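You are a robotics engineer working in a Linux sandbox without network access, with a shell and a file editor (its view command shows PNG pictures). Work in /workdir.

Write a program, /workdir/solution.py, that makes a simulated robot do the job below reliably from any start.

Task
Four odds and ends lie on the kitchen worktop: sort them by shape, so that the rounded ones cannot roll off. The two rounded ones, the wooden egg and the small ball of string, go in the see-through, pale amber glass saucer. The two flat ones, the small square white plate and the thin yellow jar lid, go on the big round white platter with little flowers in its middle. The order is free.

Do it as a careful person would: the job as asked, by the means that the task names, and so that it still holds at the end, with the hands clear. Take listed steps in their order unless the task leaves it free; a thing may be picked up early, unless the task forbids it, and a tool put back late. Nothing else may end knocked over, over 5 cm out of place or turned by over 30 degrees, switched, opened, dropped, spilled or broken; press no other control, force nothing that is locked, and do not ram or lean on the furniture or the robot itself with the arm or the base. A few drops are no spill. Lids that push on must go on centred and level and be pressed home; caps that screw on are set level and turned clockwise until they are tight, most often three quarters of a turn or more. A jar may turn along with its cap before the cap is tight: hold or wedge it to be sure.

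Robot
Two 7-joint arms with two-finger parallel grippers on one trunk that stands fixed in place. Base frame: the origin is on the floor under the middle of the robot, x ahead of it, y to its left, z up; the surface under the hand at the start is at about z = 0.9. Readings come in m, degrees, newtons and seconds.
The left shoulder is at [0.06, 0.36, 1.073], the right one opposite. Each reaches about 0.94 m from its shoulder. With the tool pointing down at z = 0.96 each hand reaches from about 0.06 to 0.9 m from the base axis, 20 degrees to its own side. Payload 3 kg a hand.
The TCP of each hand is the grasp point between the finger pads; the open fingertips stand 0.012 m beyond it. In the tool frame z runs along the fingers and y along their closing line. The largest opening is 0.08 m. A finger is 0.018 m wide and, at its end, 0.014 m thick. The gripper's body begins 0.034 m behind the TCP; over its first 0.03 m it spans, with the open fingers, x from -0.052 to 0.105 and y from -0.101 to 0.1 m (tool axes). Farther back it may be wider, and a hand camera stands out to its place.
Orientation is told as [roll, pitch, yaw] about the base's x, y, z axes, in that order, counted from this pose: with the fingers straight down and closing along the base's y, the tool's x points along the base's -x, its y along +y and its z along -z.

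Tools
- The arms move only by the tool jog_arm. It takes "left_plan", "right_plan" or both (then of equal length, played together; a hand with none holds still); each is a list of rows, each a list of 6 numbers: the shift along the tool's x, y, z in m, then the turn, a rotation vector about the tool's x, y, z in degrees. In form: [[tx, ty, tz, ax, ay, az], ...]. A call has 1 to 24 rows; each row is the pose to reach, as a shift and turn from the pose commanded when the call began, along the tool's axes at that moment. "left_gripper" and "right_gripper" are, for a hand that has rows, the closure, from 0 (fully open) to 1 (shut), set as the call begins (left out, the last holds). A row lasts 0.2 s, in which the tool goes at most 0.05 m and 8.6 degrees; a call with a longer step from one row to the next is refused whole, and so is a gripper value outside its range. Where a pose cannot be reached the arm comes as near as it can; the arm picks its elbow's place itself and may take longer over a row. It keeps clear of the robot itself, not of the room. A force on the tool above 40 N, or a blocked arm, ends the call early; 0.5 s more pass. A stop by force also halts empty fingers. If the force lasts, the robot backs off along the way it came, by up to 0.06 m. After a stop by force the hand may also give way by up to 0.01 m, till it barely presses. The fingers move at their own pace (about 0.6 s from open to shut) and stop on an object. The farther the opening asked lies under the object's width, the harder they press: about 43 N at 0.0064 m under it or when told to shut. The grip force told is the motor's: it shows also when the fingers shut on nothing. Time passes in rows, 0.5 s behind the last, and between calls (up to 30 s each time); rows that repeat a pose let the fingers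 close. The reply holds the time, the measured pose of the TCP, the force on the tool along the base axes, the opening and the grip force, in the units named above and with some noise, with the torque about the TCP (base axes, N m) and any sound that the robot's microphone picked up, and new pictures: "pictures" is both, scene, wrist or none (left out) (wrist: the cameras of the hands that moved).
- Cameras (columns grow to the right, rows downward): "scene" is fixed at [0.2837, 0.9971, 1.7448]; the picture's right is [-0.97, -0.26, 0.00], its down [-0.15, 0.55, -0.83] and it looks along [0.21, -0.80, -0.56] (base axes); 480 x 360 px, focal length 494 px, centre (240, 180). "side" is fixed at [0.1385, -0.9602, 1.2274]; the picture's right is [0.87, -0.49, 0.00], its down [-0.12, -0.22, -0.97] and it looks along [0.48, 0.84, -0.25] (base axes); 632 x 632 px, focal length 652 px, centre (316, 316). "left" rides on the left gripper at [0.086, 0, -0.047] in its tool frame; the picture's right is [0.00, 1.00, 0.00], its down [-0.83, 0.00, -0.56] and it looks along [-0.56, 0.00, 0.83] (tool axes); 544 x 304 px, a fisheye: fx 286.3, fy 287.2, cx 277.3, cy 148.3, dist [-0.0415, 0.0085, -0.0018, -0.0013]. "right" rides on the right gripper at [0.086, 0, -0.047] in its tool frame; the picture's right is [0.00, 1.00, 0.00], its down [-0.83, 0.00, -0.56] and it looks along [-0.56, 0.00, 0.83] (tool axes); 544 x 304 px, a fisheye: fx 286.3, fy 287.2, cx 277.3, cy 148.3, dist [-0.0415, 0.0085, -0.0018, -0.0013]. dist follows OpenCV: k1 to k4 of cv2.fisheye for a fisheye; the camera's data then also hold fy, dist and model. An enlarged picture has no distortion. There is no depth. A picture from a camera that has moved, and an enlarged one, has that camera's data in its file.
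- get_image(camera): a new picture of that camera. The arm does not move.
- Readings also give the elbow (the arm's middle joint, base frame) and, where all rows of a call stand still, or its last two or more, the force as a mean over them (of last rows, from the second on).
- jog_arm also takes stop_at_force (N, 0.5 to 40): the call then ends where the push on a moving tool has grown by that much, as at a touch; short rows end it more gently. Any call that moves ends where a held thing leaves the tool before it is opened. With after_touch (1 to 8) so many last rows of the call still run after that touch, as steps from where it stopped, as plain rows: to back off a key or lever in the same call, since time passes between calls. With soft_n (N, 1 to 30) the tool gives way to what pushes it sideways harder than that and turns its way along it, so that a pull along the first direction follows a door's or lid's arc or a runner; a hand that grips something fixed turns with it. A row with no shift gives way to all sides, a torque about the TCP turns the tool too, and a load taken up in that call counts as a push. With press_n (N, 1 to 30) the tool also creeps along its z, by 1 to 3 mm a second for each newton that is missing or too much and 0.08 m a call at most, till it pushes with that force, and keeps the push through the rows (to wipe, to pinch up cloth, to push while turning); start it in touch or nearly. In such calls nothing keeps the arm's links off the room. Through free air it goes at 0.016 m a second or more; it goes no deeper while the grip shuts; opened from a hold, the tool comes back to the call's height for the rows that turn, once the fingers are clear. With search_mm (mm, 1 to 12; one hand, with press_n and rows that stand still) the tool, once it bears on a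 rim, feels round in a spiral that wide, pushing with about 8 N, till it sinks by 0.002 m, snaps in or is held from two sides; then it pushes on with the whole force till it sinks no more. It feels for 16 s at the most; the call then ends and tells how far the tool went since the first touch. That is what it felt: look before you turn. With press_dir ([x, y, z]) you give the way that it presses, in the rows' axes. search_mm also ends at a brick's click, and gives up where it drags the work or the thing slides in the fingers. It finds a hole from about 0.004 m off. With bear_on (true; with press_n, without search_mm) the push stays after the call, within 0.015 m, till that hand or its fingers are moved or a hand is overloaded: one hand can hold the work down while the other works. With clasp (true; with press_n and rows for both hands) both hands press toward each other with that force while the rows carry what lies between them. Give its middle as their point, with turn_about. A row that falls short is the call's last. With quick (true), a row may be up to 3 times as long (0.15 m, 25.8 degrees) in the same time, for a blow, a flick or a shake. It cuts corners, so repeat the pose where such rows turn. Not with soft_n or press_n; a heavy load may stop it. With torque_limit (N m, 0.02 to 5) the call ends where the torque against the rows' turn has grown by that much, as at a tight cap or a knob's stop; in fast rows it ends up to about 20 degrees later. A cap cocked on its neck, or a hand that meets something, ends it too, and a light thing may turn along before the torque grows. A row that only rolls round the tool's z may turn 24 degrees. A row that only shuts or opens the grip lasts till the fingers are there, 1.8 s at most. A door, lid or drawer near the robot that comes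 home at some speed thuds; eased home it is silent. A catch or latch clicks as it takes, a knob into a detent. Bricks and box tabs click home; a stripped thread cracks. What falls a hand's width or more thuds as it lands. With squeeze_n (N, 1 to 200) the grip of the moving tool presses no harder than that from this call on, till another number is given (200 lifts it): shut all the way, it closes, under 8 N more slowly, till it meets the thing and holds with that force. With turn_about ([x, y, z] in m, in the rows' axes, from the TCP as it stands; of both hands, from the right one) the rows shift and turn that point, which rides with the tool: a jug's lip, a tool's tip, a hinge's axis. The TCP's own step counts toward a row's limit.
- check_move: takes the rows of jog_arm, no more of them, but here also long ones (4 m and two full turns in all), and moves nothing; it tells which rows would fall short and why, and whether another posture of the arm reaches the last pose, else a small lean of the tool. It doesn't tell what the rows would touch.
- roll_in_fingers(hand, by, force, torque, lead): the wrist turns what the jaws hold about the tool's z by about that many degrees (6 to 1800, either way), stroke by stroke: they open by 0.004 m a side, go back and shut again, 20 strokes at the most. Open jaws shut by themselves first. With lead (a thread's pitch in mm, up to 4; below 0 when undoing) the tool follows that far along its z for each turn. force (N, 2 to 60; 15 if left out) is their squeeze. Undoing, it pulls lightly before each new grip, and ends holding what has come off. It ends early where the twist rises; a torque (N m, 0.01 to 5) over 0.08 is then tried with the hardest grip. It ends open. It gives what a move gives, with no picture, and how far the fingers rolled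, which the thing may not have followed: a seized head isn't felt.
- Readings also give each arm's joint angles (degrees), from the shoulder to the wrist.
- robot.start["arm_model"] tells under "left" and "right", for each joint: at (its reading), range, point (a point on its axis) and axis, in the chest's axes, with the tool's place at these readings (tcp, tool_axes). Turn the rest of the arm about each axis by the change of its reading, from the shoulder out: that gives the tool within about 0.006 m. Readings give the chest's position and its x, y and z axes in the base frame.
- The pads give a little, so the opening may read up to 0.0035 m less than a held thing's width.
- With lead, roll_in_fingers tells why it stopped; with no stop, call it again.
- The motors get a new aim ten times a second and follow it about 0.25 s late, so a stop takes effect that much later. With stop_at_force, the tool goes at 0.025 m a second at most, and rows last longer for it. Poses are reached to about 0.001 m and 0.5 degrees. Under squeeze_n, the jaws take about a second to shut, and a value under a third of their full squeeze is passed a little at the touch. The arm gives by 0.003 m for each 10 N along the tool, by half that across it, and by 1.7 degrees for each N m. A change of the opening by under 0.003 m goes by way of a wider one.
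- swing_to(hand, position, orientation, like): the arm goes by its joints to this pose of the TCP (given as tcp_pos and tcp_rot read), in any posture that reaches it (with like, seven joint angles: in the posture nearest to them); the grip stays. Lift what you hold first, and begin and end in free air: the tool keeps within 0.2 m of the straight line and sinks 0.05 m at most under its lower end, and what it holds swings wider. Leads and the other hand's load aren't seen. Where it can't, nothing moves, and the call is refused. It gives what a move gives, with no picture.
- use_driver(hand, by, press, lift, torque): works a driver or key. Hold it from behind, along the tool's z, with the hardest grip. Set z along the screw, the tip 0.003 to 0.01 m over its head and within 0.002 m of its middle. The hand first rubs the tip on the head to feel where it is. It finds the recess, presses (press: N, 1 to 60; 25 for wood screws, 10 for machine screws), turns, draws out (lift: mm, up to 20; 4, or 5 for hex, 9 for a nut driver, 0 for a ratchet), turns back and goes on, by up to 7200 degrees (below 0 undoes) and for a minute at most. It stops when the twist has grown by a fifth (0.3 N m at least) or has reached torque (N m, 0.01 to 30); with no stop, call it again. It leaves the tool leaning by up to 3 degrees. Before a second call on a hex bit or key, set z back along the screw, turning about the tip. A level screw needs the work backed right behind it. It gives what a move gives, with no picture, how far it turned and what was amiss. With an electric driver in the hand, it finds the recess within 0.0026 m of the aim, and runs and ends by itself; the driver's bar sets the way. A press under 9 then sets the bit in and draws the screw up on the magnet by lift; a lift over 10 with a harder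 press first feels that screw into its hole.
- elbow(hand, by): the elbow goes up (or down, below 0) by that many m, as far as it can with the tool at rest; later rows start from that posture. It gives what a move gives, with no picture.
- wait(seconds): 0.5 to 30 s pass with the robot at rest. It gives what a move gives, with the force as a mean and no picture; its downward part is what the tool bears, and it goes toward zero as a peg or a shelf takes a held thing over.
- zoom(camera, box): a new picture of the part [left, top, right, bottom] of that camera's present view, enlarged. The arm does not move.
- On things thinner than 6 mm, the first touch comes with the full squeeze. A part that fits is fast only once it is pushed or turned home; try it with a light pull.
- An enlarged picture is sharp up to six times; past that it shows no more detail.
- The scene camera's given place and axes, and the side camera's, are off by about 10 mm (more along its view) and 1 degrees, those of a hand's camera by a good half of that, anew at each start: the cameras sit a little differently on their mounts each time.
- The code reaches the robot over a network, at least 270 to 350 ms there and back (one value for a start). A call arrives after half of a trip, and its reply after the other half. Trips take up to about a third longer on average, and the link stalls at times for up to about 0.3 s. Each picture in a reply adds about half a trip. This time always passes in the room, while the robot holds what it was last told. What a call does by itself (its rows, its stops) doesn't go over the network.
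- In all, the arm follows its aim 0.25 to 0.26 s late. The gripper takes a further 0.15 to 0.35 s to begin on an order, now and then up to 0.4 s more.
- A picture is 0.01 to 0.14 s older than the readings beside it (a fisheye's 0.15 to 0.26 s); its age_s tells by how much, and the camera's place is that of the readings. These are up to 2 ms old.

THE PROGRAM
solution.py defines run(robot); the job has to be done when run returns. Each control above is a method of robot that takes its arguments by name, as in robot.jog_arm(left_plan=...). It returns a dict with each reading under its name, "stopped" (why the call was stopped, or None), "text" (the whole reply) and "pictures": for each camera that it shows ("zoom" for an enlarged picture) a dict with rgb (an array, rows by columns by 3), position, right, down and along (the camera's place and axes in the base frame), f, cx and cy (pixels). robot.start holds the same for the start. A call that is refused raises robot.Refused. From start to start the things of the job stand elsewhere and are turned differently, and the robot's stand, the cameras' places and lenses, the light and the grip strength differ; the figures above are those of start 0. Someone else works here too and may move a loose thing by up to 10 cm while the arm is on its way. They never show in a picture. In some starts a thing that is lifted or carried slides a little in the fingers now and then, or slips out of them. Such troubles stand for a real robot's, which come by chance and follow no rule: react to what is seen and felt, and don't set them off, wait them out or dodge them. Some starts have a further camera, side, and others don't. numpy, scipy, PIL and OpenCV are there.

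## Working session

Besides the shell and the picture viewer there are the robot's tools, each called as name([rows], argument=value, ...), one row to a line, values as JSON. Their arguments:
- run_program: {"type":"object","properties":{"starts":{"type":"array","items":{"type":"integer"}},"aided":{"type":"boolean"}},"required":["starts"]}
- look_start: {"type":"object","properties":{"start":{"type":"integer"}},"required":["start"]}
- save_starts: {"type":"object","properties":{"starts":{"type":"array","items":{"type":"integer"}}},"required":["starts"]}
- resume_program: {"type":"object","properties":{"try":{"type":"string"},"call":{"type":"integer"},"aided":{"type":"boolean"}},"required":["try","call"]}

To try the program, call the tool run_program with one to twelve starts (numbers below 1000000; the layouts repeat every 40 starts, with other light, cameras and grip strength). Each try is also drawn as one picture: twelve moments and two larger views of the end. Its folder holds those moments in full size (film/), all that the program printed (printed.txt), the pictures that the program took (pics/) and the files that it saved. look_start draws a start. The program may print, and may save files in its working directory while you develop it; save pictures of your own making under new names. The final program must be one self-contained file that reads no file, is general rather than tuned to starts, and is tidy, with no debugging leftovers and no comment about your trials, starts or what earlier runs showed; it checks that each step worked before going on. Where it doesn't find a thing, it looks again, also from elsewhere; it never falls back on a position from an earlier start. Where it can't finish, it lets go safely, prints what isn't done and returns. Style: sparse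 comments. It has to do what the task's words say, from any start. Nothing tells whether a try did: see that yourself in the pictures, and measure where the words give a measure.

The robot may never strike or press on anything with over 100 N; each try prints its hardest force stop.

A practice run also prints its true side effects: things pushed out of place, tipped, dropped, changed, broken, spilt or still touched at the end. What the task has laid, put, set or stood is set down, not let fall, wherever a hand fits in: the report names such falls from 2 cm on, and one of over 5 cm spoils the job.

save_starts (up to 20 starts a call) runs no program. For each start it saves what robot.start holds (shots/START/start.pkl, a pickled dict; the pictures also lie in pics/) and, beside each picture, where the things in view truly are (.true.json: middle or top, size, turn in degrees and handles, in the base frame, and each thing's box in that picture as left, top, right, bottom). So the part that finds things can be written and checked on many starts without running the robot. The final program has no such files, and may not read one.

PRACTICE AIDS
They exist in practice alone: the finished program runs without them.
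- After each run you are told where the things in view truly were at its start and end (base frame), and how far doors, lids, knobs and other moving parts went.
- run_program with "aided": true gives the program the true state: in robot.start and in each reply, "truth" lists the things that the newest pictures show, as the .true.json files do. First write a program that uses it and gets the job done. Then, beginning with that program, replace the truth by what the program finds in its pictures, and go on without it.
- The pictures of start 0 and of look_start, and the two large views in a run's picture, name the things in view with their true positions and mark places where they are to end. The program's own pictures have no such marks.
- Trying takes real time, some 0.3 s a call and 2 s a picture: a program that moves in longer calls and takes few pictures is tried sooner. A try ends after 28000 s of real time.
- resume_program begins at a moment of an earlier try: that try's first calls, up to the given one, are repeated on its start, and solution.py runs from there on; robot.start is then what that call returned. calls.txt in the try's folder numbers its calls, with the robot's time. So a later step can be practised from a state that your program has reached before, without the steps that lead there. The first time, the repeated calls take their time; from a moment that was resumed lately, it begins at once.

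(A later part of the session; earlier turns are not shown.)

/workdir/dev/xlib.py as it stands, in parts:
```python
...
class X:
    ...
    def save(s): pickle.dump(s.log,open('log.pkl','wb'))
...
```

View /workdir/runs/029_start202/film.png

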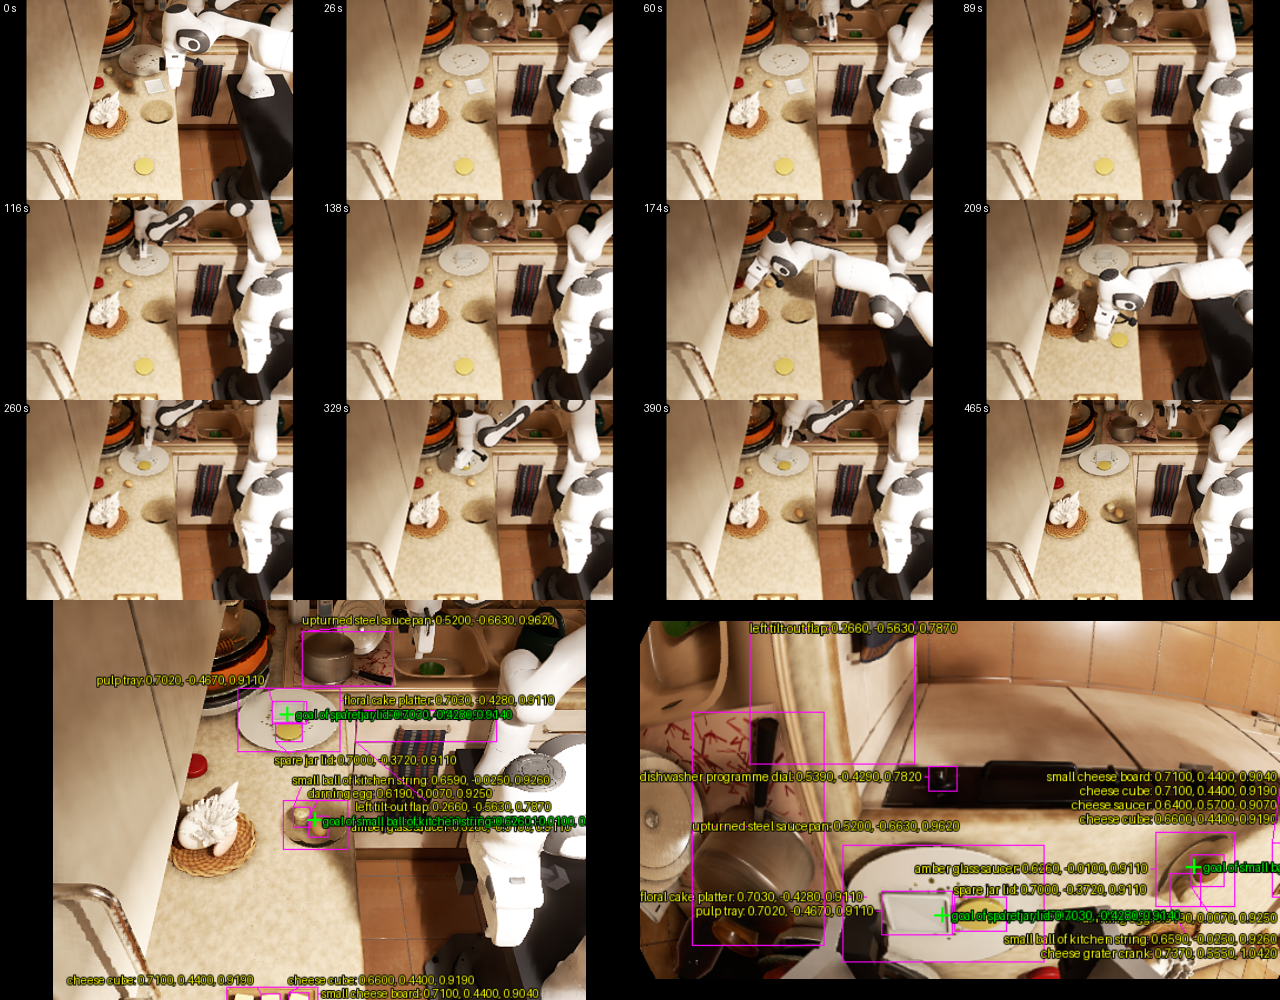

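run_program(starts=[210,211,212,213,214,215,216,217,218,219])

```text
start 210: the program ran to its end; ended at 502 s after 250 calls; force stops 0; side effects: none; picture: runs/030_start210/film.png
truly, at the start (base frame, m): darning egg middle [0.757, -0.226, 0.92], turned 95.0 degrees; amber glass saucer middle [0.66, -0.02, 0.911], turned -176.0 degrees; small ball of kitchen string middle [0.922, -0.142, 0.921], turned -84.0 degrees; pulp tray middle [0.6, -0.21, 0.905], turned -180.0 degrees; floral cake platter middle [0.703, -0.428, 0.911], turned -180.0 degrees; spare jar lid middle [0.571, 0.293, 0.905], turned 44.0 degrees; washing machine temperature dial middle [0.539, 0.139, 0.774], turned to -0.0 degrees (shut 0.0, open 210.0); washing machine programme dial middle [0.539, 0.044, 0.772], turned to -0.0 degrees (shut 0.0, open 210.0); washing machine spin dial middle [0.539, 0.214, 0.774], turned to -0.0 degrees (shut 0.0, open 90.0); murex shell middle [0.858, 0.016, 0.963], turned -118.0 degrees; washing machine start button middle [0.544, 0.294, 0.772], slid to -0.0 (shut 0.0, open 0.004); dishwasher start button middle [0.544, -0.094, 0.755], slid to -0.0 (shut 0.0, open 0.004); wicker table mat middle [0.87, 0.035, 0.904], turned -180.0 degrees; cheese cube middle [0.66, 0.44, 0.919], turned 162.0 degrees; dishwasher load dial middle [0.539, -0.149, 0.768], turned to 0.0 degrees (shut 0.0, open 90.0); upturned steel saucepan middle [0.52, -0.663, 0.962], turned 156.0 degrees
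truly, at the end (base frame, m): darning egg middle [0.678, -0.013, 0.925], turned 109.0 degrees; amber glass saucer middle [0.66, -0.02, 0.911], turned -176.0 degrees; small ball of kitchen string middle [0.632, 0.001, 0.926], turned -52.0 degrees; pulp tray middle [0.699, -0.372, 0.915], turned -103.0 degrees; floral cake platter middle [0.703, -0.428, 0.911], turned -180.0 degrees; spare jar lid middle [0.666, -0.463, 0.911], turned 51.0 degrees; cheese cube middle [0.66, 0.44, 0.919], turned 162.0 degrees; upturned steel saucepan middle [0.52, -0.663, 0.962], turned 156.0 degrees; cheese saucer middle [0.64, 0.57, 0.907], turned -90.0 degrees; dishwasher programme dial middle [0.539, -0.429, 0.782], turned to 0.0 degrees (shut 0.0, open 210.0); left tilt-out flap middle [0.266, -0.563, 0.787], turned to -0.0 degrees (shut 0.0, open 40.0); cheese grater crank middle [0.737, 0.555, 1.042], turned to -0.1 degrees (shut 0.0, open 360.0); cheese cube middle [0.71, 0.44, 0.919], turned -171.0 degrees; small cheese board middle [0.71, 0.44, 0.904], turned -90.0 degrees
truly, parts that move: washing machine temperature dial turns from 0 (shut) to 210 (open) degrees: -0 at the start, -0 to -0 on the way, -0 at the end; washing machine programme dial turns from 0 (shut) to 210 (open) degrees: -0 at the start, -0 to -0 on the way, -0 at the end; washing machine spin dial turns from 0 (shut) to 90 (open) degrees: -0 at the start, -0 to -0 on the way, -0 at the end; washing machine start button slides from 0 (shut) to 4 (open) mm: -0 at the start, -0 to -0 on the way, -0 at the end; dishwasher start button slides from 0 (shut) to 4 (open) mm: -0 at the start, -0 to -0 on the way, -0 at the end; dishwasher load dial turns from 0 (shut) to 90 (open) degrees: 0 at the start, 0 to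 0 on the way, 0 at the end; dishwasher programme dial turns from 0 (shut) to 210 (open) degrees: 0 at the start, 0 to 0 on the way, 0 at the end; left tilt-out flap turns from 0 (shut) to 40 (open) degrees: -0 at the start, -0 to -0 on the way, -0 at the end
Setback: the square plate is not in the fingers.
Setback: the right arm did not get through: stopped in row 14 (right hand): the held thing left the tool; the commanded pose is now the measured one.
Done: the square plate lies in its place, the platter.
Done: the yellow lid lies in its place, the platter.
Done: the wooden egg lies in its place, the glass saucer.
Done: the ball of string lies in its place, the glass saucer.

start 211: the program ran to its end; ended at 510 s after 235 calls; force stops 0; side effects: none; picture: runs/030_start211/film.png
truly, at the start (base frame, m): darning egg middle [0.948, -0.366, 0.92], turned 86.0 degrees; amber glass saucer middle [0.683, -0.113, 0.911], turned 180.0 degrees; small ball of kitchen string middle [0.917, -0.246, 0.921], turned 59.0 degrees; pulp tray middle [0.65, -0.26, 0.905], turned -180.0 degrees; floral cake platter middle [0.753, -0.478, 0.911], turned -180.0 degrees; spare jar lid middle [0.659, 0.164, 0.905], turned 140.0 degrees; upturned steel saucepan middle [0.57, -0.713, 0.962], turned 156.0 degrees; dishwasher programme dial middle [0.589, -0.479, 0.782], turned to 0.0 degrees (shut 0.0, open 210.0); honey dipper middle [0.919, -0.605, 1.087], turned -140.0 degrees
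truly, at the end (base frame, m): darning egg middle [0.674, -0.093, 0.925], turned 10.0 degrees; amber glass saucer middle [0.683, -0.113, 0.911], turned -180.0 degrees; small ball of kitchen string middle [0.719, -0.131, 0.926], turned 29.0 degrees; pulp tray middle [0.753, -0.442, 0.911], turned 180.0 degrees; floral cake platter middle [0.753, -0.478, 0.911], turned -180.0 degrees; spare jar lid middle [0.729, -0.544, 0.911], turned 169.0 degrees; cheese cube middle [0.71, 0.39, 0.919], turned 162.0 degrees; cheese saucer middle [0.69, 0.52, 0.907], turned -90.0 degrees; left tilt-out flap middle [0.316, -0.613, 0.787], turned to -0.0 degrees (shut 0.0, open 40.0)
truly, parts that move: dishwasher programme dial turns from 0 (shut) to 210 (open) degrees: 0 at the start, 0 to 0 on the way, 0 at the end; left tilt-out flap turns from 0 (shut) to 40 (open) degrees: -0 at the start, -0 to -0 on the way, -0 at the end; washing machine spin dial turns from 0 (shut) to 90 (open) degrees: -0 at the start, -0 to -0 on the way, -0 at the end; washing machine temperature dial turns from 0 (shut) to 210 (open) degrees: -0 at the start, -0 to -0 on the way, -0 at the end; cheese grater crank turns from 0 (shut) to 360 (open) degrees: -0.1 at the start, -0.1 to -0.1 on the way, -0.1 at the end; washing machine start button slides from 0 (shut) to 4 (open) mm: -0 at the start, -0 to -0 on the way, -0 at the end; dishwasher load dial turns from 0 (shut) to 90 (open) degrees: 0 at the start, 0 to 0 on the way, 0 at the end; dishwasher start button slides from 0 (shut) to 4 (open) mm: -0 at the start, -0 to -0 on the way, -0 at the end
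Done: the square plate lies in its place, the platter.
Done: the yellow lid lies in its place, the platter.
Done: the wooden egg lies in its place, the glass saucer.
Done: the ball of string lies in its place, the glass saucer.

start 212: the program ran to its end; ended at 455 s after 223 calls; force stops 0; side effects: none; picture: runs/030_start212/film.png
truly, at the start (base frame, m): darning egg middle [0.711, -0.231, 0.92], turned 80.0 degrees; amber glass saucer middle [0.598, -0.021, 0.911], turned -168.0 degrees; small ball of kitchen string middle [0.873, -0.211, 0.921], turned -100.0 degrees; pulp tray middle [0.6, -0.21, 0.905], turned -180.0 degrees; floral cake platter middle [0.703, -0.428, 0.911], turned -180.0 degrees; spare jar lid middle [0.636, 0.135, 0.905], turned -166.0 degrees; upturned steel saucepan middle [0.52, -0.663, 0.962], turned 156.0 degrees; washing machine temperature dial middle [0.539, 0.139, 0.774], turned to -0.0 degrees (shut 0.0, open 210.0); dishwasher programme dial middle [0.539, -0.429, 0.782], turned to 0.0 degrees (shut 0.0, open 210.0); washing machine programme dial middle [0.539, 0.044, 0.772], turned to -0.0 degrees (shut 0.0, open 210.0); washing machine spin dial middle [0.539, 0.214, 0.774], turned to -0.0 degrees (shut 0.0, open 90.0); murex shell middle [0.858, 0.016, 0.963], turned -118.0 degrees; washing machine start button middle [0.544, 0.294, 0.772], slid to -0.0 (shut 0.0, open 0.004); cheese cube middle [0.66, 0.44, 0.919], turned 162.0 degrees; dishwasher start button middle [0.544, -0.094, 0.755], slid to -0.0 (shut 0.0, open 0.004); honey dipper middle [0.869, -0.555, 1.087], turned -140.0 degrees
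truly, at the end (base frame, m): darning egg middle [0.603, -0.012, 0.925], turned 64.0 degrees; amber glass saucer middle [0.598, -0.021, 0.911], turned -168.0 degrees; small ball of kitchen string middle [0.574, -0.046, 0.926], turned -37.0 degrees; pulp tray middle [0.703, -0.467, 0.911], turned -180.0 degrees; floral cake platter middle [0.703, -0.428, 0.911], turned 180.0 degrees; spare jar lid middle [0.702, -0.371, 0.911], turned -152.0 degrees; cheese cube middle [0.66, 0.44, 0.919], turned 162.0 degrees; upturned steel saucepan middle [0.52, -0.663, 0.962], turned 156.0 degrees; cheese saucer middle [0.64, 0.57, 0.907], turned -90.0 degrees; dishwasher programme dial middle [0.539, -0.429, 0.782], turned to 0.0 degrees (shut 0.0, open 210.0); left tilt-out flap middle [0.266, -0.563, 0.787], turned to -0.0 degrees (shut 0.0, open 40.0); cheese grater crank middle [0.737, 0.555, 1.042], turned to -0.1 degrees (shut 0.0, open 360.0); cheese cube middle [0.71, 0.44, 0.919], turned -171.0 degrees; small cheese board middle [0.71, 0.44, 0.904], turned -90.0 degrees; washing machine start button middle [0.544, 0.294, 0.772], slid to -0.0 (shut 0.0, open 0.004)
truly, parts that move: washing machine temperature dial turns from 0 (shut) to 210 (open) degrees: -0 at the start, -0 to -0 on the way, -0 at the end; dishwasher programme dial turns from 0 (shut) to 210 (open) degrees: 0 at the start, 0 to 0 on the way, 0 at the end; washing machine programme dial turns from 0 (shut) to 210 (open) degrees: -0 at the start, -0 to -0 on the way, -0 at the end; washing machine spin dial turns from 0 (shut) to 90 (open) degrees: -0 at the start, -0 to -0 on the way, -0 at the end; washing machine start button slides from 0 (shut) to 4 (open) mm: -0 at the start, -0 to -0 on the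 way, -0 at the end; dishwasher start button slides from 0 (shut) to 4 (open) mm: -0 at the start, -0 to -0 on the way, -0 at the end; left tilt-out flap turns from 0 (shut) to 40 (open) degrees: -0 at the start, -0 to -0 on the way, -0 at the end; cheese grater crank turns from 0 (shut) to 360 (open) degrees: -0.1 at the start, -0.1 to -0.1 on the way, -0.1 at the end
Setback: the right arm did not get through: stopped in row 7 (right hand): the held thing left the tool; the commanded pose is now the measured one.
Setback: the right arm did not get through: stopped in row 6 (right hand): the held thing left the tool; the commanded pose is now the measured one.
Done: the square plate lies in its place, the platter.
Done: the yellow lid lies in its place, the platter.
Done: the wooden egg lies in its place, the glass saucer.
Done: the ball of string lies in its place, the glass saucer.

start 213: the program ran to its end; ended at 452 s after 227 calls; force stops 0; side effects: none; picture: runs/030_start213/film.png
truly, at the start (base frame, m): darning egg middle [0.71, -0.223, 0.92], turned 176.0 degrees; amber glass saucer middle [0.606, -0.056, 0.911], turned -87.0 degrees; small ball of kitchen string middle [0.865, -0.196, 0.921], turned 141.0 degrees; pulp tray middle [0.6, -0.21, 0.905], turned -180.0 degrees; floral cake platter middle [0.703, -0.428, 0.911], turned -180.0 degrees; spare jar lid middle [0.72, 0.254, 0.905], turned -86.0 degrees; upturned steel saucepan middle [0.52, -0.663, 0.962], turned 156.0 degrees; washing machine temperature dial middle [0.539, 0.139, 0.774], turned to -0.0 degrees (shut 0.0, open 210.0); honey dipper middle [0.869, -0.555, 1.087], turned -140.0 degrees; murex shell middle [0.858, 0.016, 0.963], turned -118.0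 degrees; washing machine programme dial middle [0.539, 0.044, 0.772], turned to -0.0 degrees (shut 0.0, open 210.0); washing machine spin dial middle [0.539, 0.214, 0.774], turned to -0.0 degrees (shut 0.0, open 90.0); dishwasher programme dial middle [0.539, -0.429, 0.782], turned to 0.0 degrees (shut 0.0, open 210.0); cheese cube middle [0.66, 0.44, 0.919], turned 162.0 degrees; washing machine start button middle [0.544, 0.294, 0.772], slid to -0.0 (shut 0.0, open 0.004); wicker table mat middle [0.87, 0.035, 0.904], turned -180.0 degrees
truly, at the end (base frame, m): darning egg middle [0.615, -0.038, 0.925], turned 162.0 degrees; amber glass saucer middle [0.606, -0.056, 0.911], turned -87.0 degrees; small ball of kitchen string middle [0.574, -0.071, 0.926], turned 156.0 degrees; pulp tray middle [0.704, -0.39, 0.911], turned -180.0 degrees; floral cake platter middle [0.703, -0.428, 0.911], turned -180.0 degrees; spare jar lid middle [0.681, -0.484, 0.911], turned -74.0 degrees; cheese cube middle [0.66, 0.44, 0.919], turned 162.0 degrees; upturned steel saucepan middle [0.52, -0.663, 0.962], turned 156.0 degrees; cheese saucer middle [0.64, 0.57, 0.907], turned -90.0 degrees; cheese grater crank middle [0.737, 0.555, 1.042], turned to -0.1 degrees (shut 0.0, open 360.0); dishwasher programme dial middle [0.539, -0.429, 0.782], turned to 0.0 degrees (shut 0.0, open 210.0); left tilt-out flap middle [0.266, -0.563, 0.787], turned to -0.0 degrees (shut 0.0, open 40.0); cheese cube middle [0.71, 0.44, 0.919], turned -171.0 degrees; small cheese board middle [0.71, 0.44, 0.904], turned -90.0 degrees
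truly, parts that move: washing machine temperature dial turns from 0 (shut) to 210 (open) degrees: -0 at the start, -0 to -0 on the way, -0 at the end; washing machine programme dial turns from 0 (shut) to 210 (open) degrees: -0 at the start, -0 to -0 on the way, -0 at the end; washing machine spin dial turns from 0 (shut) to 90 (open) degrees: -0 at the start, -0 to -0 on the way, -0 at the end; dishwasher programme dial turns from 0 (shut) to 210 (open) degrees: 0 at the start, 0 to 0 on the way, 0 at the end; washing machine start button slides from 0 (shut) to 4 (open) mm: -0 at the start, -0 to -0 on the way, -0 at the end; left tilt-out flap turns from 0 (shut) to 40 (open) degrees: -0 at the start, -0 to -0 on the way, -0 at the end; cheese grater crank turns from 0 (shut) to 360 (open) degrees: -0.1 at the start, -0.1 to -0.1 on the way, -0.1 at the end; dishwasher load dial turns from 0 (shut) to 90 (open) degrees: 0 at the start, 0 to 0 on the way, 0 at the end
Setback: the yellow lid is no longer where it was.
Done: the square plate lies in its place, the platter.
Done: the yellow lid lies in its place, the platter.
Done: the wooden egg lies in its place, the glass saucer.
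Done: the ball of string lies in its place, the glass saucer.

start 214: the program ran to its end; ended at 423 s after 205 calls; force stops 0; side effects: none; picture: runs/030_start214/film.png
truly, at the start (base frame, m): darning egg middle [0.696, -0.193, 0.92], turned -170.0 degrees; amber glass saucer middle [0.619, 0.024, 0.911], turned 87.0 degrees; small ball of kitchen string middle [0.827, -0.148, 0.921], turned -133.0 degrees; pulp tray middle [0.584, -0.209, 0.905], turned 3.0 degrees; floral cake platter middle [0.703, -0.428, 0.911], turned -180.0 degrees; spare jar lid middle [0.751, 0.261, 0.905], turned 79.0 degrees; murex shell middle [0.858, 0.016, 0.963], turned -118.0 degrees; upturned steel saucepan middle [0.52, -0.663, 0.962], turned 156.0 degrees; wicker table mat middle [0.87, 0.035, 0.904], turned -180.0 degrees; honey dipper middle [0.869, -0.555, 1.087], turned -140.0 degrees; cheese cube middle [0.66, 0.44, 0.919], turned 162.0 degrees; washing machine temperature dial middle [0.539, 0.139, 0.774], turned to -0.0 degrees (shut 0.0, open 210.0); pottery dove middle [0.9, -0.62, 1.118], turned -138.0 degrees; cheese cube middle [0.71, 0.44, 0.919], turned -171.0 degrees; washing machine programme dial middle [0.539, 0.044, 0.772], turned to -0.0 degrees (shut 0.0, open 210.0); washing machine spin dial middle [0.539, 0.214, 0.774], turned to -0.0 degrees (shut 0.0, open 90.0)
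truly, at the end (base frame, m): darning egg middle [0.628, 0.044, 0.925], turned 160.0 degrees; amber glass saucer middle [0.619, 0.024, 0.911], turned 87.0 degrees; small ball of kitchen string middle [0.596, -0.001, 0.926], turned -163.0 degrees; pulp tray middle [0.702, -0.467, 0.911], turned 3.0 degrees; floral cake platter middle [0.703, -0.428, 0.911], turned 180.0 degrees; spare jar lid middle [0.703, -0.371, 0.911], turned 109.0 degrees; cheese cube middle [0.66, 0.44, 0.919], turned 162.0 degrees; upturned steel saucepan middle [0.52, -0.663, 0.962], turned 156.0 degrees; cheese saucer middle [0.64, 0.57, 0.907], turned -90.0 degrees; dishwasher programme dial middle [0.539, -0.429, 0.782], turned to 0.0 degrees (shut 0.0, open 210.0); left tilt-out flap middle [0.266, -0.563, 0.787], turned to -0.0 degrees (shut 0.0, open 40.0); cheese grater crank middle [0.737, 0.555, 1.042], turned to -0.1 degrees (shut 0.0, open 360.0); cheese cube middle [0.71, 0.44, 0.919], turned -171.0 degrees; small cheese board middle [0.71, 0.44, 0.904], turned -90.0 degrees
truly, parts that move: washing machine temperature dial turns from 0 (shut) to 210 (open) degrees: -0 at the start, -0 to -0 on the way, -0 at the end; washing machine programme dial turns from 0 (shut) to 210 (open) degrees: -0 at the start, -0 to -0 on the way, -0 at the end; washing machine spin dial turns from 0 (shut) to 90 (open) degrees: -0 at the start, -0 to -0 on the way, -0 at the end; cheese grater crank turns from 0 (shut) to 360 (open) degrees: -0.1 at the start, -0.1 to -0.1 on the way, -0.1 at the end; dishwasher programme dial turns from 0 (shut) to 210 (open) degrees: 0 at the start, 0 to 0 on the way, 0 at the end; left tilt-out flap turns from 0 (shut) to 40 (open) degrees: -0 at the start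, -0 to -0 on the way, -0 at the end; washing machine start button slides from 0 (shut) to 4 (open) mm: -0 at the start, -0 to -0 on the way, -0 at the end; dishwasher load dial turns from 0 (shut) to 90 (open) degrees: 0 at the start, 0 to 0 on the way, 0 at the end
Setback: the square plate is no longer where it was.
Done: the square plate lies in its place, the platter.
Done: the yellow lid lies in its place, the platter.
Done: the wooden egg lies in its place, the glass saucer.
Done: the ball of string lies in its place, the glass saucer.

start 215: the program ran to its end; ended at 367 s after 186 calls; force stops 0; side effects: none; picture: runs/030_start215/film.png
truly, at the start (base frame, m): darning egg middle [0.701, -0.224, 0.92], turned 179.0 degrees; amber glass saucer middle [0.633, -0.063, 0.911], turned 180.0 degrees; small ball of kitchen string middle [0.863, -0.211, 0.921], turned 54.0 degrees; pulp tray middle [0.6, -0.21, 0.905], turned -180.0 degrees; floral cake platter middle [0.703, -0.428, 0.911], turned -180.0 degrees; spare jar lid middle [0.587, 0.174, 0.905], turned 56.0 degrees; upturned steel saucepan middle [0.52, -0.663, 0.962], turned 156.0 degrees; dishwasher programme dial middle [0.539, -0.429, 0.782], turned to 0.0 degrees (shut 0.0, open 210.0); honey dipper middle [0.869, -0.555, 1.087], turned -140.0 degrees; washing machine programme dial middle [0.539, 0.044, 0.772], turned to -0.0 degrees (shut 0.0, open 210.0); pottery dove middle [0.9, -0.62, 1.118], turned -138.0 degrees; washing machine temperature dial middle [0.539, 0.139, 0.774], turned to -0.0 degrees (shut 0.0, open 210.0); dishwasher load dial middle [0.539, -0.149, 0.768], turned to 0.0 degrees (shut 0.0, open 90.0); kitchen roll middle [0.998, -0.366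, 1.082], turned 180.0 degrees; old serving plate middle [0.925, -0.62, 1.079], turned 152.0 degrees; black roasting dish middle [0.925, -0.62, 1.059], turned 152.0 degrees
truly, at the end (base frame, m): darning egg middle [0.634, -0.042, 0.925], turned 179.0 degrees; amber glass saucer middle [0.633, -0.063, 0.911], turned -180.0 degrees; small ball of kitchen string middle [0.61, -0.09, 0.926], turned 84.0 degrees; pulp tray middle [0.703, -0.382, 0.911], turned 180.0 degrees; floral cake platter middle [0.703, -0.428, 0.911], turned -180.0 degrees; spare jar lid middle [0.68, -0.482, 0.911], turned 85.0 degrees; cheese cube middle [0.66, 0.44, 0.919], turned 162.0 degrees; upturned steel saucepan middle [0.52, -0.663, 0.962], turned 156.0 degrees; cheese saucer middle [0.64, 0.57, 0.907], turned -90.0 degrees; cheese grater crank middle [0.737, 0.555, 1.042], turned to -0.1 degrees (shut 0.0, open 360.0); dishwasher programme dial middle [0.539, -0.429, 0.782], turned to 0.0 degrees (shut 0.0, open 210.0); left tilt-out flap middle [0.266, -0.563, 0.787], turned to -0.0 degrees (shut 0.0, open 40.0); cheese cube middle [0.71, 0.44, 0.919], turned -171.0 degrees; small cheese board middle [0.71, 0.44, 0.904], turned -90.0 degrees
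truly, parts that move: dishwasher programme dial turns from 0 (shut) to 210 (open) degrees: 0 at the start, 0 to 0 on the way, 0 at the end; washing machine programme dial turns from 0 (shut) to 210 (open) degrees: -0 at the start, -0 to -0 on the way, -0 at the end; washing machine temperature dial turns from 0 (shut) to 210 (open) degrees: -0 at the start, -0 to -0 on the way, -0 at the end; dishwasher load dial turns from 0 (shut) to 90 (open) degrees: 0 at the start, 0 to 0 on the way, 0 at the end; washing machine spin dial turns from 0 (shut) to 90 (open) degrees: -0 at the start, -0 to -0 on the way, -0 at the end; left tilt-out flap turns from 0 (shut) to 40 (open) degrees: -0 at the start, -0 to -0 on the way, -0 at the end; cheese grater crank turns from 0 (shut) to 360 (open) degrees: -0.1 at the start, -0.1 to -0.1 on the way, -0.1 at the end; washing machine start button slides from 0 (shut) to 4 (open) mm: -0 at the start, -0 to -0 on the way, -0 at the end
Done: the square plate lies in its place, the platter.
Done: the yellow lid lies in its place, the platter.
Done: the wooden egg lies in its place, the glass saucer.
Done: the ball of string lies in its place, the glass saucer.

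start 216: the program ran to its end; ended at 467 s after 236 calls; force stops 0; side effects: none; picture: runs/030_start216/film.png
truly, at the start (base frame, m): darning egg middle [0.75, -0.202, 0.92], turned -109.0 degrees; amber glass saucer middle [0.62, -0.061, 0.911], turned -173.0 degrees; small ball of kitchen string middle [0.907, -0.321, 0.921], turned -128.0 degrees; pulp tray middle [0.6, -0.21, 0.905], turned -180.0 degrees; floral cake platter middle [0.703, -0.428, 0.911], turned -180.0 degrees; spare jar lid middle [0.621, 0.276, 0.905], turned -10.0 degrees; upturned steel saucepan middle [0.52, -0.663, 0.962], turned 156.0 degrees; murex shell middle [0.858, 0.016, 0.963], turned -118.0 degrees; dishwasher programme dial middle [0.539, -0.429, 0.782], turned to 0.0 degrees (shut 0.0, open 210.0)
truly, at the end (base frame, m): darning egg middle [0.634, -0.044, 0.925], turned -49.0 degrees; amber glass saucer middle [0.62, -0.061, 0.911], turned -173.0 degrees; small ball of kitchen string middle [0.598, -0.085, 0.924], turned -49.0 degrees; pulp tray middle [0.703, -0.391, 0.911], turned 180.0 degrees; floral cake platter middle [0.703, -0.428, 0.911], turned -180.0 degrees; spare jar lid middle [0.68, -0.479, 0.911], turned -11.0 degrees; cheese cube middle [0.66, 0.44, 0.919], turned 162.0 degrees; upturned steel saucepan middle [0.52, -0.663, 0.962], turned 156.0 degrees; cheese saucer middle [0.64, 0.57, 0.907], turned -90.0 degrees; cheese grater crank middle [0.737, 0.555, 1.042], turned to -0.1 degrees (shut 0.0, open 360.0); dishwasher programme dial middle [0.539, -0.429, 0.782], turned to 0.0 degrees (shut 0.0, open 210.0); left tilt-out flap middle [0.266, -0.563, 0.787], turned to -0.0 degrees (shut 0.0, open 40.0); cheese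 cube middle [0.71, 0.44, 0.919], turned -171.0 degrees; small cheese board middle [0.71, 0.44, 0.904], turned -90.0 degrees
truly, parts that move: dishwasher programme dial turns from 0 (shut) to 210 (open) degrees: 0 at the start, 0 to 0 on the way, 0 at the end; left tilt-out flap turns from 0 (shut) to 40 (open) degrees: -0 at the start, -0 to -0 on the way, -0 at the end; washing machine programme dial turns from 0 (shut) to 210 (open) degrees: -0 at the start, -0 to -0 on the way, -0 at the end; washing machine temperature dial turns from 0 (shut) to 210 (open) degrees: -0 at the start, -0 to -0 on the way, -0 at the end; washing machine spin dial turns from 0 (shut) to 90 (open) degrees: -0 at the start, -0 to -0 on the way, -0 at the end; cheese grater crank turns from 0 (shut) to 360 (open) degrees: -0.1 at the start, -0.1 to -0.1 on the way, -0.1 at the end; washing machine start button slides from 0 (shut) to 4 (open) mm: -0 at the start, -0 to -0 on the way, -0 at the end; dishwasher load dial turns from 0 (shut) to 90 (open) degrees: 0 at the start, 0 to 0 on the way, 0 at the end
Setback: the right arm did not get through: stopped in row 10 (right hand): the held thing left the tool; the commanded pose is now the measured one.
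Setback: the right arm did not get through: stopped in row 7 (right hand): the held thing left the tool; the commanded pose is now the measured one.
Done: the square plate lies in its place, the platter.
Done: the yellow lid lies in its place, the platter.
Done: the wooden egg lies in its place, the glass saucer.
Done: the ball of string lies in its place, the glass saucer.

start 217: the program ran to its end; ended at 538 s after 231 calls; force stops 0; side effects: none; picture: runs/030_start217/film.png
truly, at the start (base frame, m): darning egg middle [0.73, -0.25, 0.92], turned -180.0 degrees; amber glass saucer middle [0.636, 0.023, 0.911], turned -84.0 degrees; small ball of kitchen string middle [0.831, -0.194, 0.921], turned 47.0 degrees; pulp tray middle [0.6, -0.26, 0.905], turned -180.0 degrees; floral cake platter middle [0.703, -0.478, 0.911], turned -180.0 degrees; spare jar lid middle [0.722, 0.24, 0.905], turned 170.0 degrees; washing machine temperature dial middle [0.539, 0.089, 0.774], turned to -0.0 degrees (shut 0.0, open 210.0); washing machine spin dial middle [0.539, 0.164, 0.774], turned to -0.0 degrees (shut 0.0, open 90.0); cheese cube middle [0.66, 0.39, 0.919], turned 162.0 degrees; murex shell middle [0.858, -0.034, 0.963], turned -118.0 degrees; dishwasher programme dial middle [0.539, -0.479, 0.782], turned to 0.0 degrees (shut 0.0, open 210.0); washing machine programme dial middle [0.539, -0.006, 0.772], turned to -0.0 degrees (shut 0.0, open 210.0); cheese cube middle [0.71, 0.39, 0.919], turned -171.0 degrees; upturned steel saucepan middle [0.52, -0.713, 0.962], turned 156.0 degrees; washing machine start button middle [0.544, 0.244, 0.772], slid to -0.0 (shut 0.0, open 0.004); small cheese board middle [0.71, 0.39, 0.904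], turned -90.0 degrees
truly, at the end (base frame, m): darning egg middle [0.638, 0.043, 0.925], turned 177.0 degrees; amber glass saucer middle [0.636, 0.023, 0.911], turned -84.0 degrees; small ball of kitchen string middle [0.638, -0.013, 0.926], turned 49.0 degrees; pulp tray middle [0.69, -0.488, 0.911], turned -180.0 degrees; floral cake platter middle [0.703, -0.478, 0.911], turned -180.0 degrees; spare jar lid middle [0.701, -0.394, 0.915], turned -129.0 degrees; cheese cube middle [0.66, 0.39, 0.919], turned 162.0 degrees; cheese saucer middle [0.64, 0.52, 0.907], turned -90.0 degrees; cheese grater crank middle [0.737, 0.505, 1.042], turned to -0.1 degrees (shut 0.0, open 360.0); cheese cube middle [0.71, 0.39, 0.919], turned -171.0 degrees; dishwasher programme dial middle [0.539, -0.479, 0.782], turned to 0.0 degrees (shut 0.0, open 210.0); upturned steel saucepan middle [0.52, -0.713, 0.962], turned 156.0 degrees; small cheese board middle [0.71, 0.39, 0.904], turned -90.0 degrees
truly, parts that move: washing machine temperature dial turns from 0 (shut) to 210 (open) degrees: -0 at the start, -0 to -0 on the way, -0 at the end; washing machine spin dial turns from 0 (shut) to 90 (open) degrees: -0 at the start, -0 to -0 on the way, -0 at the end; dishwasher programme dial turns from 0 (shut) to 210 (open) degrees: 0 at the start, 0 to 0 on the way, 0 at the end; washing machine programme dial turns from 0 (shut) to 210 (open) degrees: -0 at the start, -0 to -0 on the way, -0 at the end; washing machine start button slides from 0 (shut) to 4 (open) mm: -0 at the start, -0 to -0 on the way, -0 at the end; cheese grater crank turns from 0 (shut) to 360 (open) degrees: -0.1 at the start, -0.1 to -0.1 on the way, -0.1 at the end; detergent drawer slides from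 0 (shut) to 150 (open) mm: 0 at the start, 0 to 0 on the way, 0 at the end; dishwasher load dial turns from 0 (shut) to 90 (open) degrees: 0 at the start, 0 to 0 on the way, 0 at the end
Setback: the right arm did not get through: stopped in row 17 (right hand): the held thing left the tool; the commanded pose is now the measured one.
Setback: the right arm did not get through: stopped in row 12 (right hand): the held thing left the tool; the commanded pose is now the measured one.
Done: the square plate lies in its place, the platter.
Done: the yellow lid lies in its place, the platter.
Done: the wooden egg lies in its place, the glass saucer.
Done: the ball of string lies in its place, the glass saucer.

start 218: the program ran to its end; ended at 349 s after 176 calls; force stops 0; side effects: none; picture: runs/030_start218/film.png
truly, at the start (base frame, m): darning egg middle [0.701, -0.236, 0.92], turned 175.0 degrees; amber glass saucer middle [0.633, -0.113, 0.911], turned 180.0 degrees; small ball of kitchen string middle [0.793, -0.22, 0.921], turned -68.0 degrees; pulp tray middle [0.6, -0.26, 0.905], turned -180.0 degrees; floral cake platter middle [0.703, -0.478, 0.911], turned -180.0 degrees; spare jar lid middle [0.688, 0.028, 0.905], turned -10.0 degrees; murex shell middle [0.858, -0.034, 0.963], turned -118.0 degrees; wicker table mat middle [0.87, -0.015, 0.904], turned -180.0 degrees; upturned steel saucepan middle [0.52, -0.713, 0.962], turned 156.0 degrees; washing machine programme dial middle [0.539, -0.006, 0.772], turned to -0.0 degrees (shut 0.0, open 210.0); washing machine temperature dial middle [0.539, 0.089, 0.774], turned to -0.0 degrees (shut 0.0, open 210.0); washing machine spin dial middle [0.539, 0.164, 0.774],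 turned to -0.0 degrees (shut 0.0, open 90.0); dishwasher programme dial middle [0.539, -0.479, 0.782], turned to 0.0 degrees (shut 0.0, open 210.0); dishwasher start button middle [0.544, -0.144, 0.755], slid to -0.0 (shut 0.0, open 0.004); dishwasher load dial middle [0.539, -0.199, 0.768], turned to 0.0 degrees (shut 0.0, open 90.0)
truly, at the end (base frame, m): darning egg middle [0.643, -0.115, 0.925], turned -170.0 degrees; amber glass saucer middle [0.633, -0.114, 0.911], turned 180.0 degrees; small ball of kitchen string middle [0.599, -0.128, 0.926], turned -83.0 degrees; pulp tray middle [0.74, -0.477, 0.911], turned 180.0 degrees; floral cake platter middle [0.703, -0.478, 0.911], turned -180.0 degrees; spare jar lid middle [0.644, -0.477, 0.911], turned -40.0 degrees; cheese cube middle [0.66, 0.39, 0.919], turned 162.0 degrees; cheese saucer middle [0.64, 0.52, 0.907], turned -90.0 degrees; cheese grater crank middle [0.737, 0.505, 1.042], turned to -0.1 degrees (shut 0.0, open 360.0); cheese cube middle [0.71, 0.39, 0.919], turned -171.0 degrees; upturned steel saucepan middle [0.52, -0.713, 0.962], turned 156.0 degrees; dishwasher programme dial middle [0.539, -0.479, 0.782], turned to 0.0 degrees (shut 0.0, open 210.0); small cheese board middle [0.71, 0.39, 0.904], turned -90.0 degrees
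truly, parts that move: washing machine programme dial turns from 0 (shut) to 210 (open) degrees: -0 at the start, -0 to -0 on the way, -0 at the end; washing machine temperature dial turns from 0 (shut) to 210 (open) degrees: -0 at the start, -0 to -0 on the way, -0 at the end; washing machine spin dial turns from 0 (shut) to 90 (open) degrees: -0 at the start, -0 to -0 on the way, -0 at the end; dishwasher programme dial turns from 0 (shut) to 210 (open) degrees: 0 at the start, 0 to 0 on the way, 0 at the end; dishwasher start button slides from 0 (shut) to 4 (open) mm: -0 at the start, -0 to -0 on the way, -0 at the end; dishwasher load dial turns from 0 (shut) to 90 (open) degrees: 0 at the start, 0 to 0 on the way, 0 at the end; washing machine start button slides from 0 (shut) to 4 (open) mm: -0 at the start, -0 to -0 on the way, -0 at the end; cheese grater crank turns from 0 (shut) to 360 (open) degrees: -0.1 at the start, -0.1 to -0.1 on the way, -0.1 at the end
Done: the square plate lies in its place, the platter.
Done: the yellow lid lies in its place, the platter.
Done: the wooden egg lies in its place, the glass saucer.
Done: the ball of string lies in its place, the glass saucer.

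start 219: the program ran to its end; ended at 349 s after 176 calls; force stops 0; side effects: none; picture: runs/030_start219/film.png
truly, at the start (base frame, m): darning egg middle [0.783, -0.282, 0.92], turned 9.0 degrees; amber glass saucer middle [0.683, -0.113, 0.911], turned 180.0 degrees; small ball of kitchen string middle [0.843, -0.195, 0.921], turned -114.0 degrees; pulp tray middle [0.65, -0.26, 0.905], turned -180.0 degrees; floral cake platter middle [0.753, -0.478, 0.911], turned -180.0 degrees; spare jar lid middle [0.673, 0.062, 0.905], turned -170.0 degrees; murex shell middle [0.908, -0.034, 0.963], turned -118.0 degrees; washing machine temperature dial middle [0.589, 0.089, 0.774], turned to -0.0 degrees (shut 0.0, open 210.0); washing machine programme dial middle [0.589, -0.006, 0.772], turned to -0.0 degrees (shut 0.0, open 210.0); dishwasher programme dial middle [0.589, -0.479, 0.782], turned to 0.0 degrees (shut 0.0, open 210.0); washing machine spin dial middle [0.589, 0.164, 0.774], turned to -0.0 degrees (shut 0.0, open 90.0); wicker table mat middle [0.92, -0.015, 0.904], turned -180.0 degrees; cheese cube middle [0.71, 0.39, 0.919], turned 162.0 degrees
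truly, at the end (base frame, m): darning egg middle [0.679, -0.103, 0.925], turned 9.0 degrees; amber glass saucer middle [0.683, -0.113, 0.911], turned -180.0 degrees; small ball of kitchen string middle [0.721, -0.112, 0.926], turned -174.0 degrees; pulp tray middle [0.778, -0.451, 0.911], turned 135.0 degrees; floral cake platter middle [0.753, -0.478, 0.911], turned -180.0 degrees; spare jar lid middle [0.711, -0.516, 0.911], turned -155.0 degrees; cheese cube middle [0.71, 0.39, 0.919], turned 162.0 degrees; cheese saucer middle [0.69, 0.52, 0.907], turned -90.0 degrees; left tilt-out flap middle [0.316, -0.613, 0.787], turned to -0.0 degrees (shut 0.0, open 40.0)
truly, parts that move: washing machine temperature dial turns from 0 (shut) to 210 (open) degrees: -0 at the start, -0 to -0 on the way, -0 at the end; washing machine programme dial turns from 0 (shut) to 210 (open) degrees: -0 at the start, -0 to -0 on the way, -0 at the end; dishwasher programme dial turns from 0 (shut) to 210 (open) degrees: 0 at the start, 0 to 0 on the way, 0 at the end; washing machine spin dial turns from 0 (shut) to 90 (open) degrees: -0 at the start, -0 to -0 on the way, -0 at the end; left tilt-out flap turns from 0 (shut) to 40 (open) degrees: -0 at the start, -0 to -0 on the way, -0 at the end; cheese grater crank turns from 0 (shut) to 360 (open) degrees: -0.1 at the start, -0.1 to -0.1 on the way, -0.1 at the end; washing machine start button slides from 0 (shut) to 4 (open) mm: -0 at the start, -0 to -0 on the way, -0 at the end; detergent drawer slides from 0 (shut) to 150 (open) mm: 0 at the start, 0 to 0 on the way, 0 at the end
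Done: the square plate lies in its place, the platter.
Done: the yellow lid lies in its place, the platter.
Done: the wooden egg lies in its place, the glass saucer.
Done: the ball of string lies in its place, the glass saucer.
```

```bash
cd /workdir; ls runs/030_start210/pics | tail -22 | tr '\n' ' '; echo; ls runs/030_start217/pics | grep -c png; grep -nE "gripper.{0,6}1\.0|zoom" runs/030_start217/calls.txt | cut -c1-80 | head -5; head -c 600 runs/030_start217/calls.txt
```

```text
244_zoom.json 244_zoom.png 250_zoom.json 250_zoom.png 252_zoom.json 252_zoom.png 255_zoom.json 255_zoom.png 257_zoom.json 257_zoom.png 262_zoom.json 262_zoom.png 270_zoom.json 270_zoom.png 278_zoom.json 278_zoom.png 280_zoom.json 280_zoom.png 283_zoom.json 283_zoom.png 285_zoom.json 285_zoom.png 
69
1:1 0.2 s zoom
3:3 2.5 s zoom
4:4 4.6 s zoom
6:6 6.9 s zoom
11:11 15.0 s zoom
1 0.2 s zoom
2 2.2 s jog_arm
3 2.5 s zoom
4 4.6 s zoom
5 6.5 s jog_arm
6 6.9 s zoom
7 8.9 s check_move
8 11.2 s jog_arm
9 11.6 s check_move
10 14.7 s jog_arm
11 15.0 s zoom
12 17.1 s jog_arm
13 17.5 s zoom
14 19.7 s check_move
15 22.7 s jog_arm
16 23.0 s zoom
17 25.2 s jog_arm
18 25.6 s zoom
19 27.9 s check_move
20 30.0 s jog_arm
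21 30.4 s check_move
22 33.5 s jog_arm
23 33.8 s zoom
24 35.9 s jog_arm
25 36.2 s zoom
26 38.5 s check_move
27 42.0 s jog_arm
28 42.4 s zoom
29 44.4 s jog_arm
30 44.8 s zoom
31 75.3 s check_move
32 79.5 s jog_arm
33 79.9 s zoom
34 82.0 s jog_arm
35 82.4 s zoom
36 96.3
```

View /workdir/runs/030_start217/film.png

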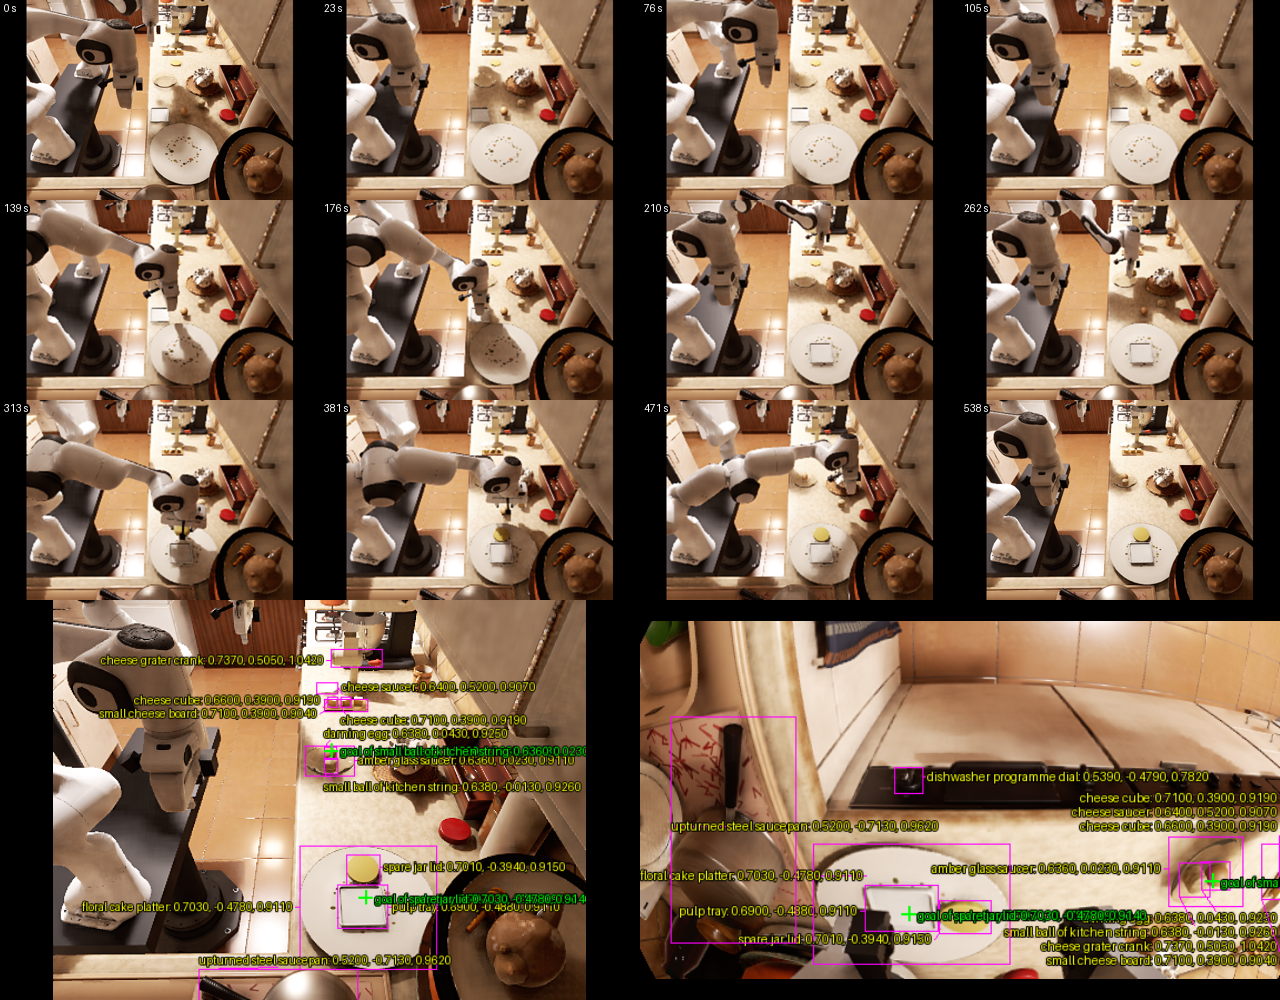

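```bash
cd /workdir && python3 - <<'EOF'
from PIL import Image
d='runs/030_start210/pics/'
ims=[Image.open(d+f'{n}_zoom.png').convert('RGB') for n in (278,280,283,285)]
ims=[i.resize((520,int(520*i.height/i.width))) for i in ims]
h=ims[0].height
o=Image.new('RGB',(1040,2*h))
for k,i in enumerate(ims): o.paste(i,(520*(k%2),h*(k//2)))
o.save('view/end210.png')
EOF
```

```text
(no output)
```

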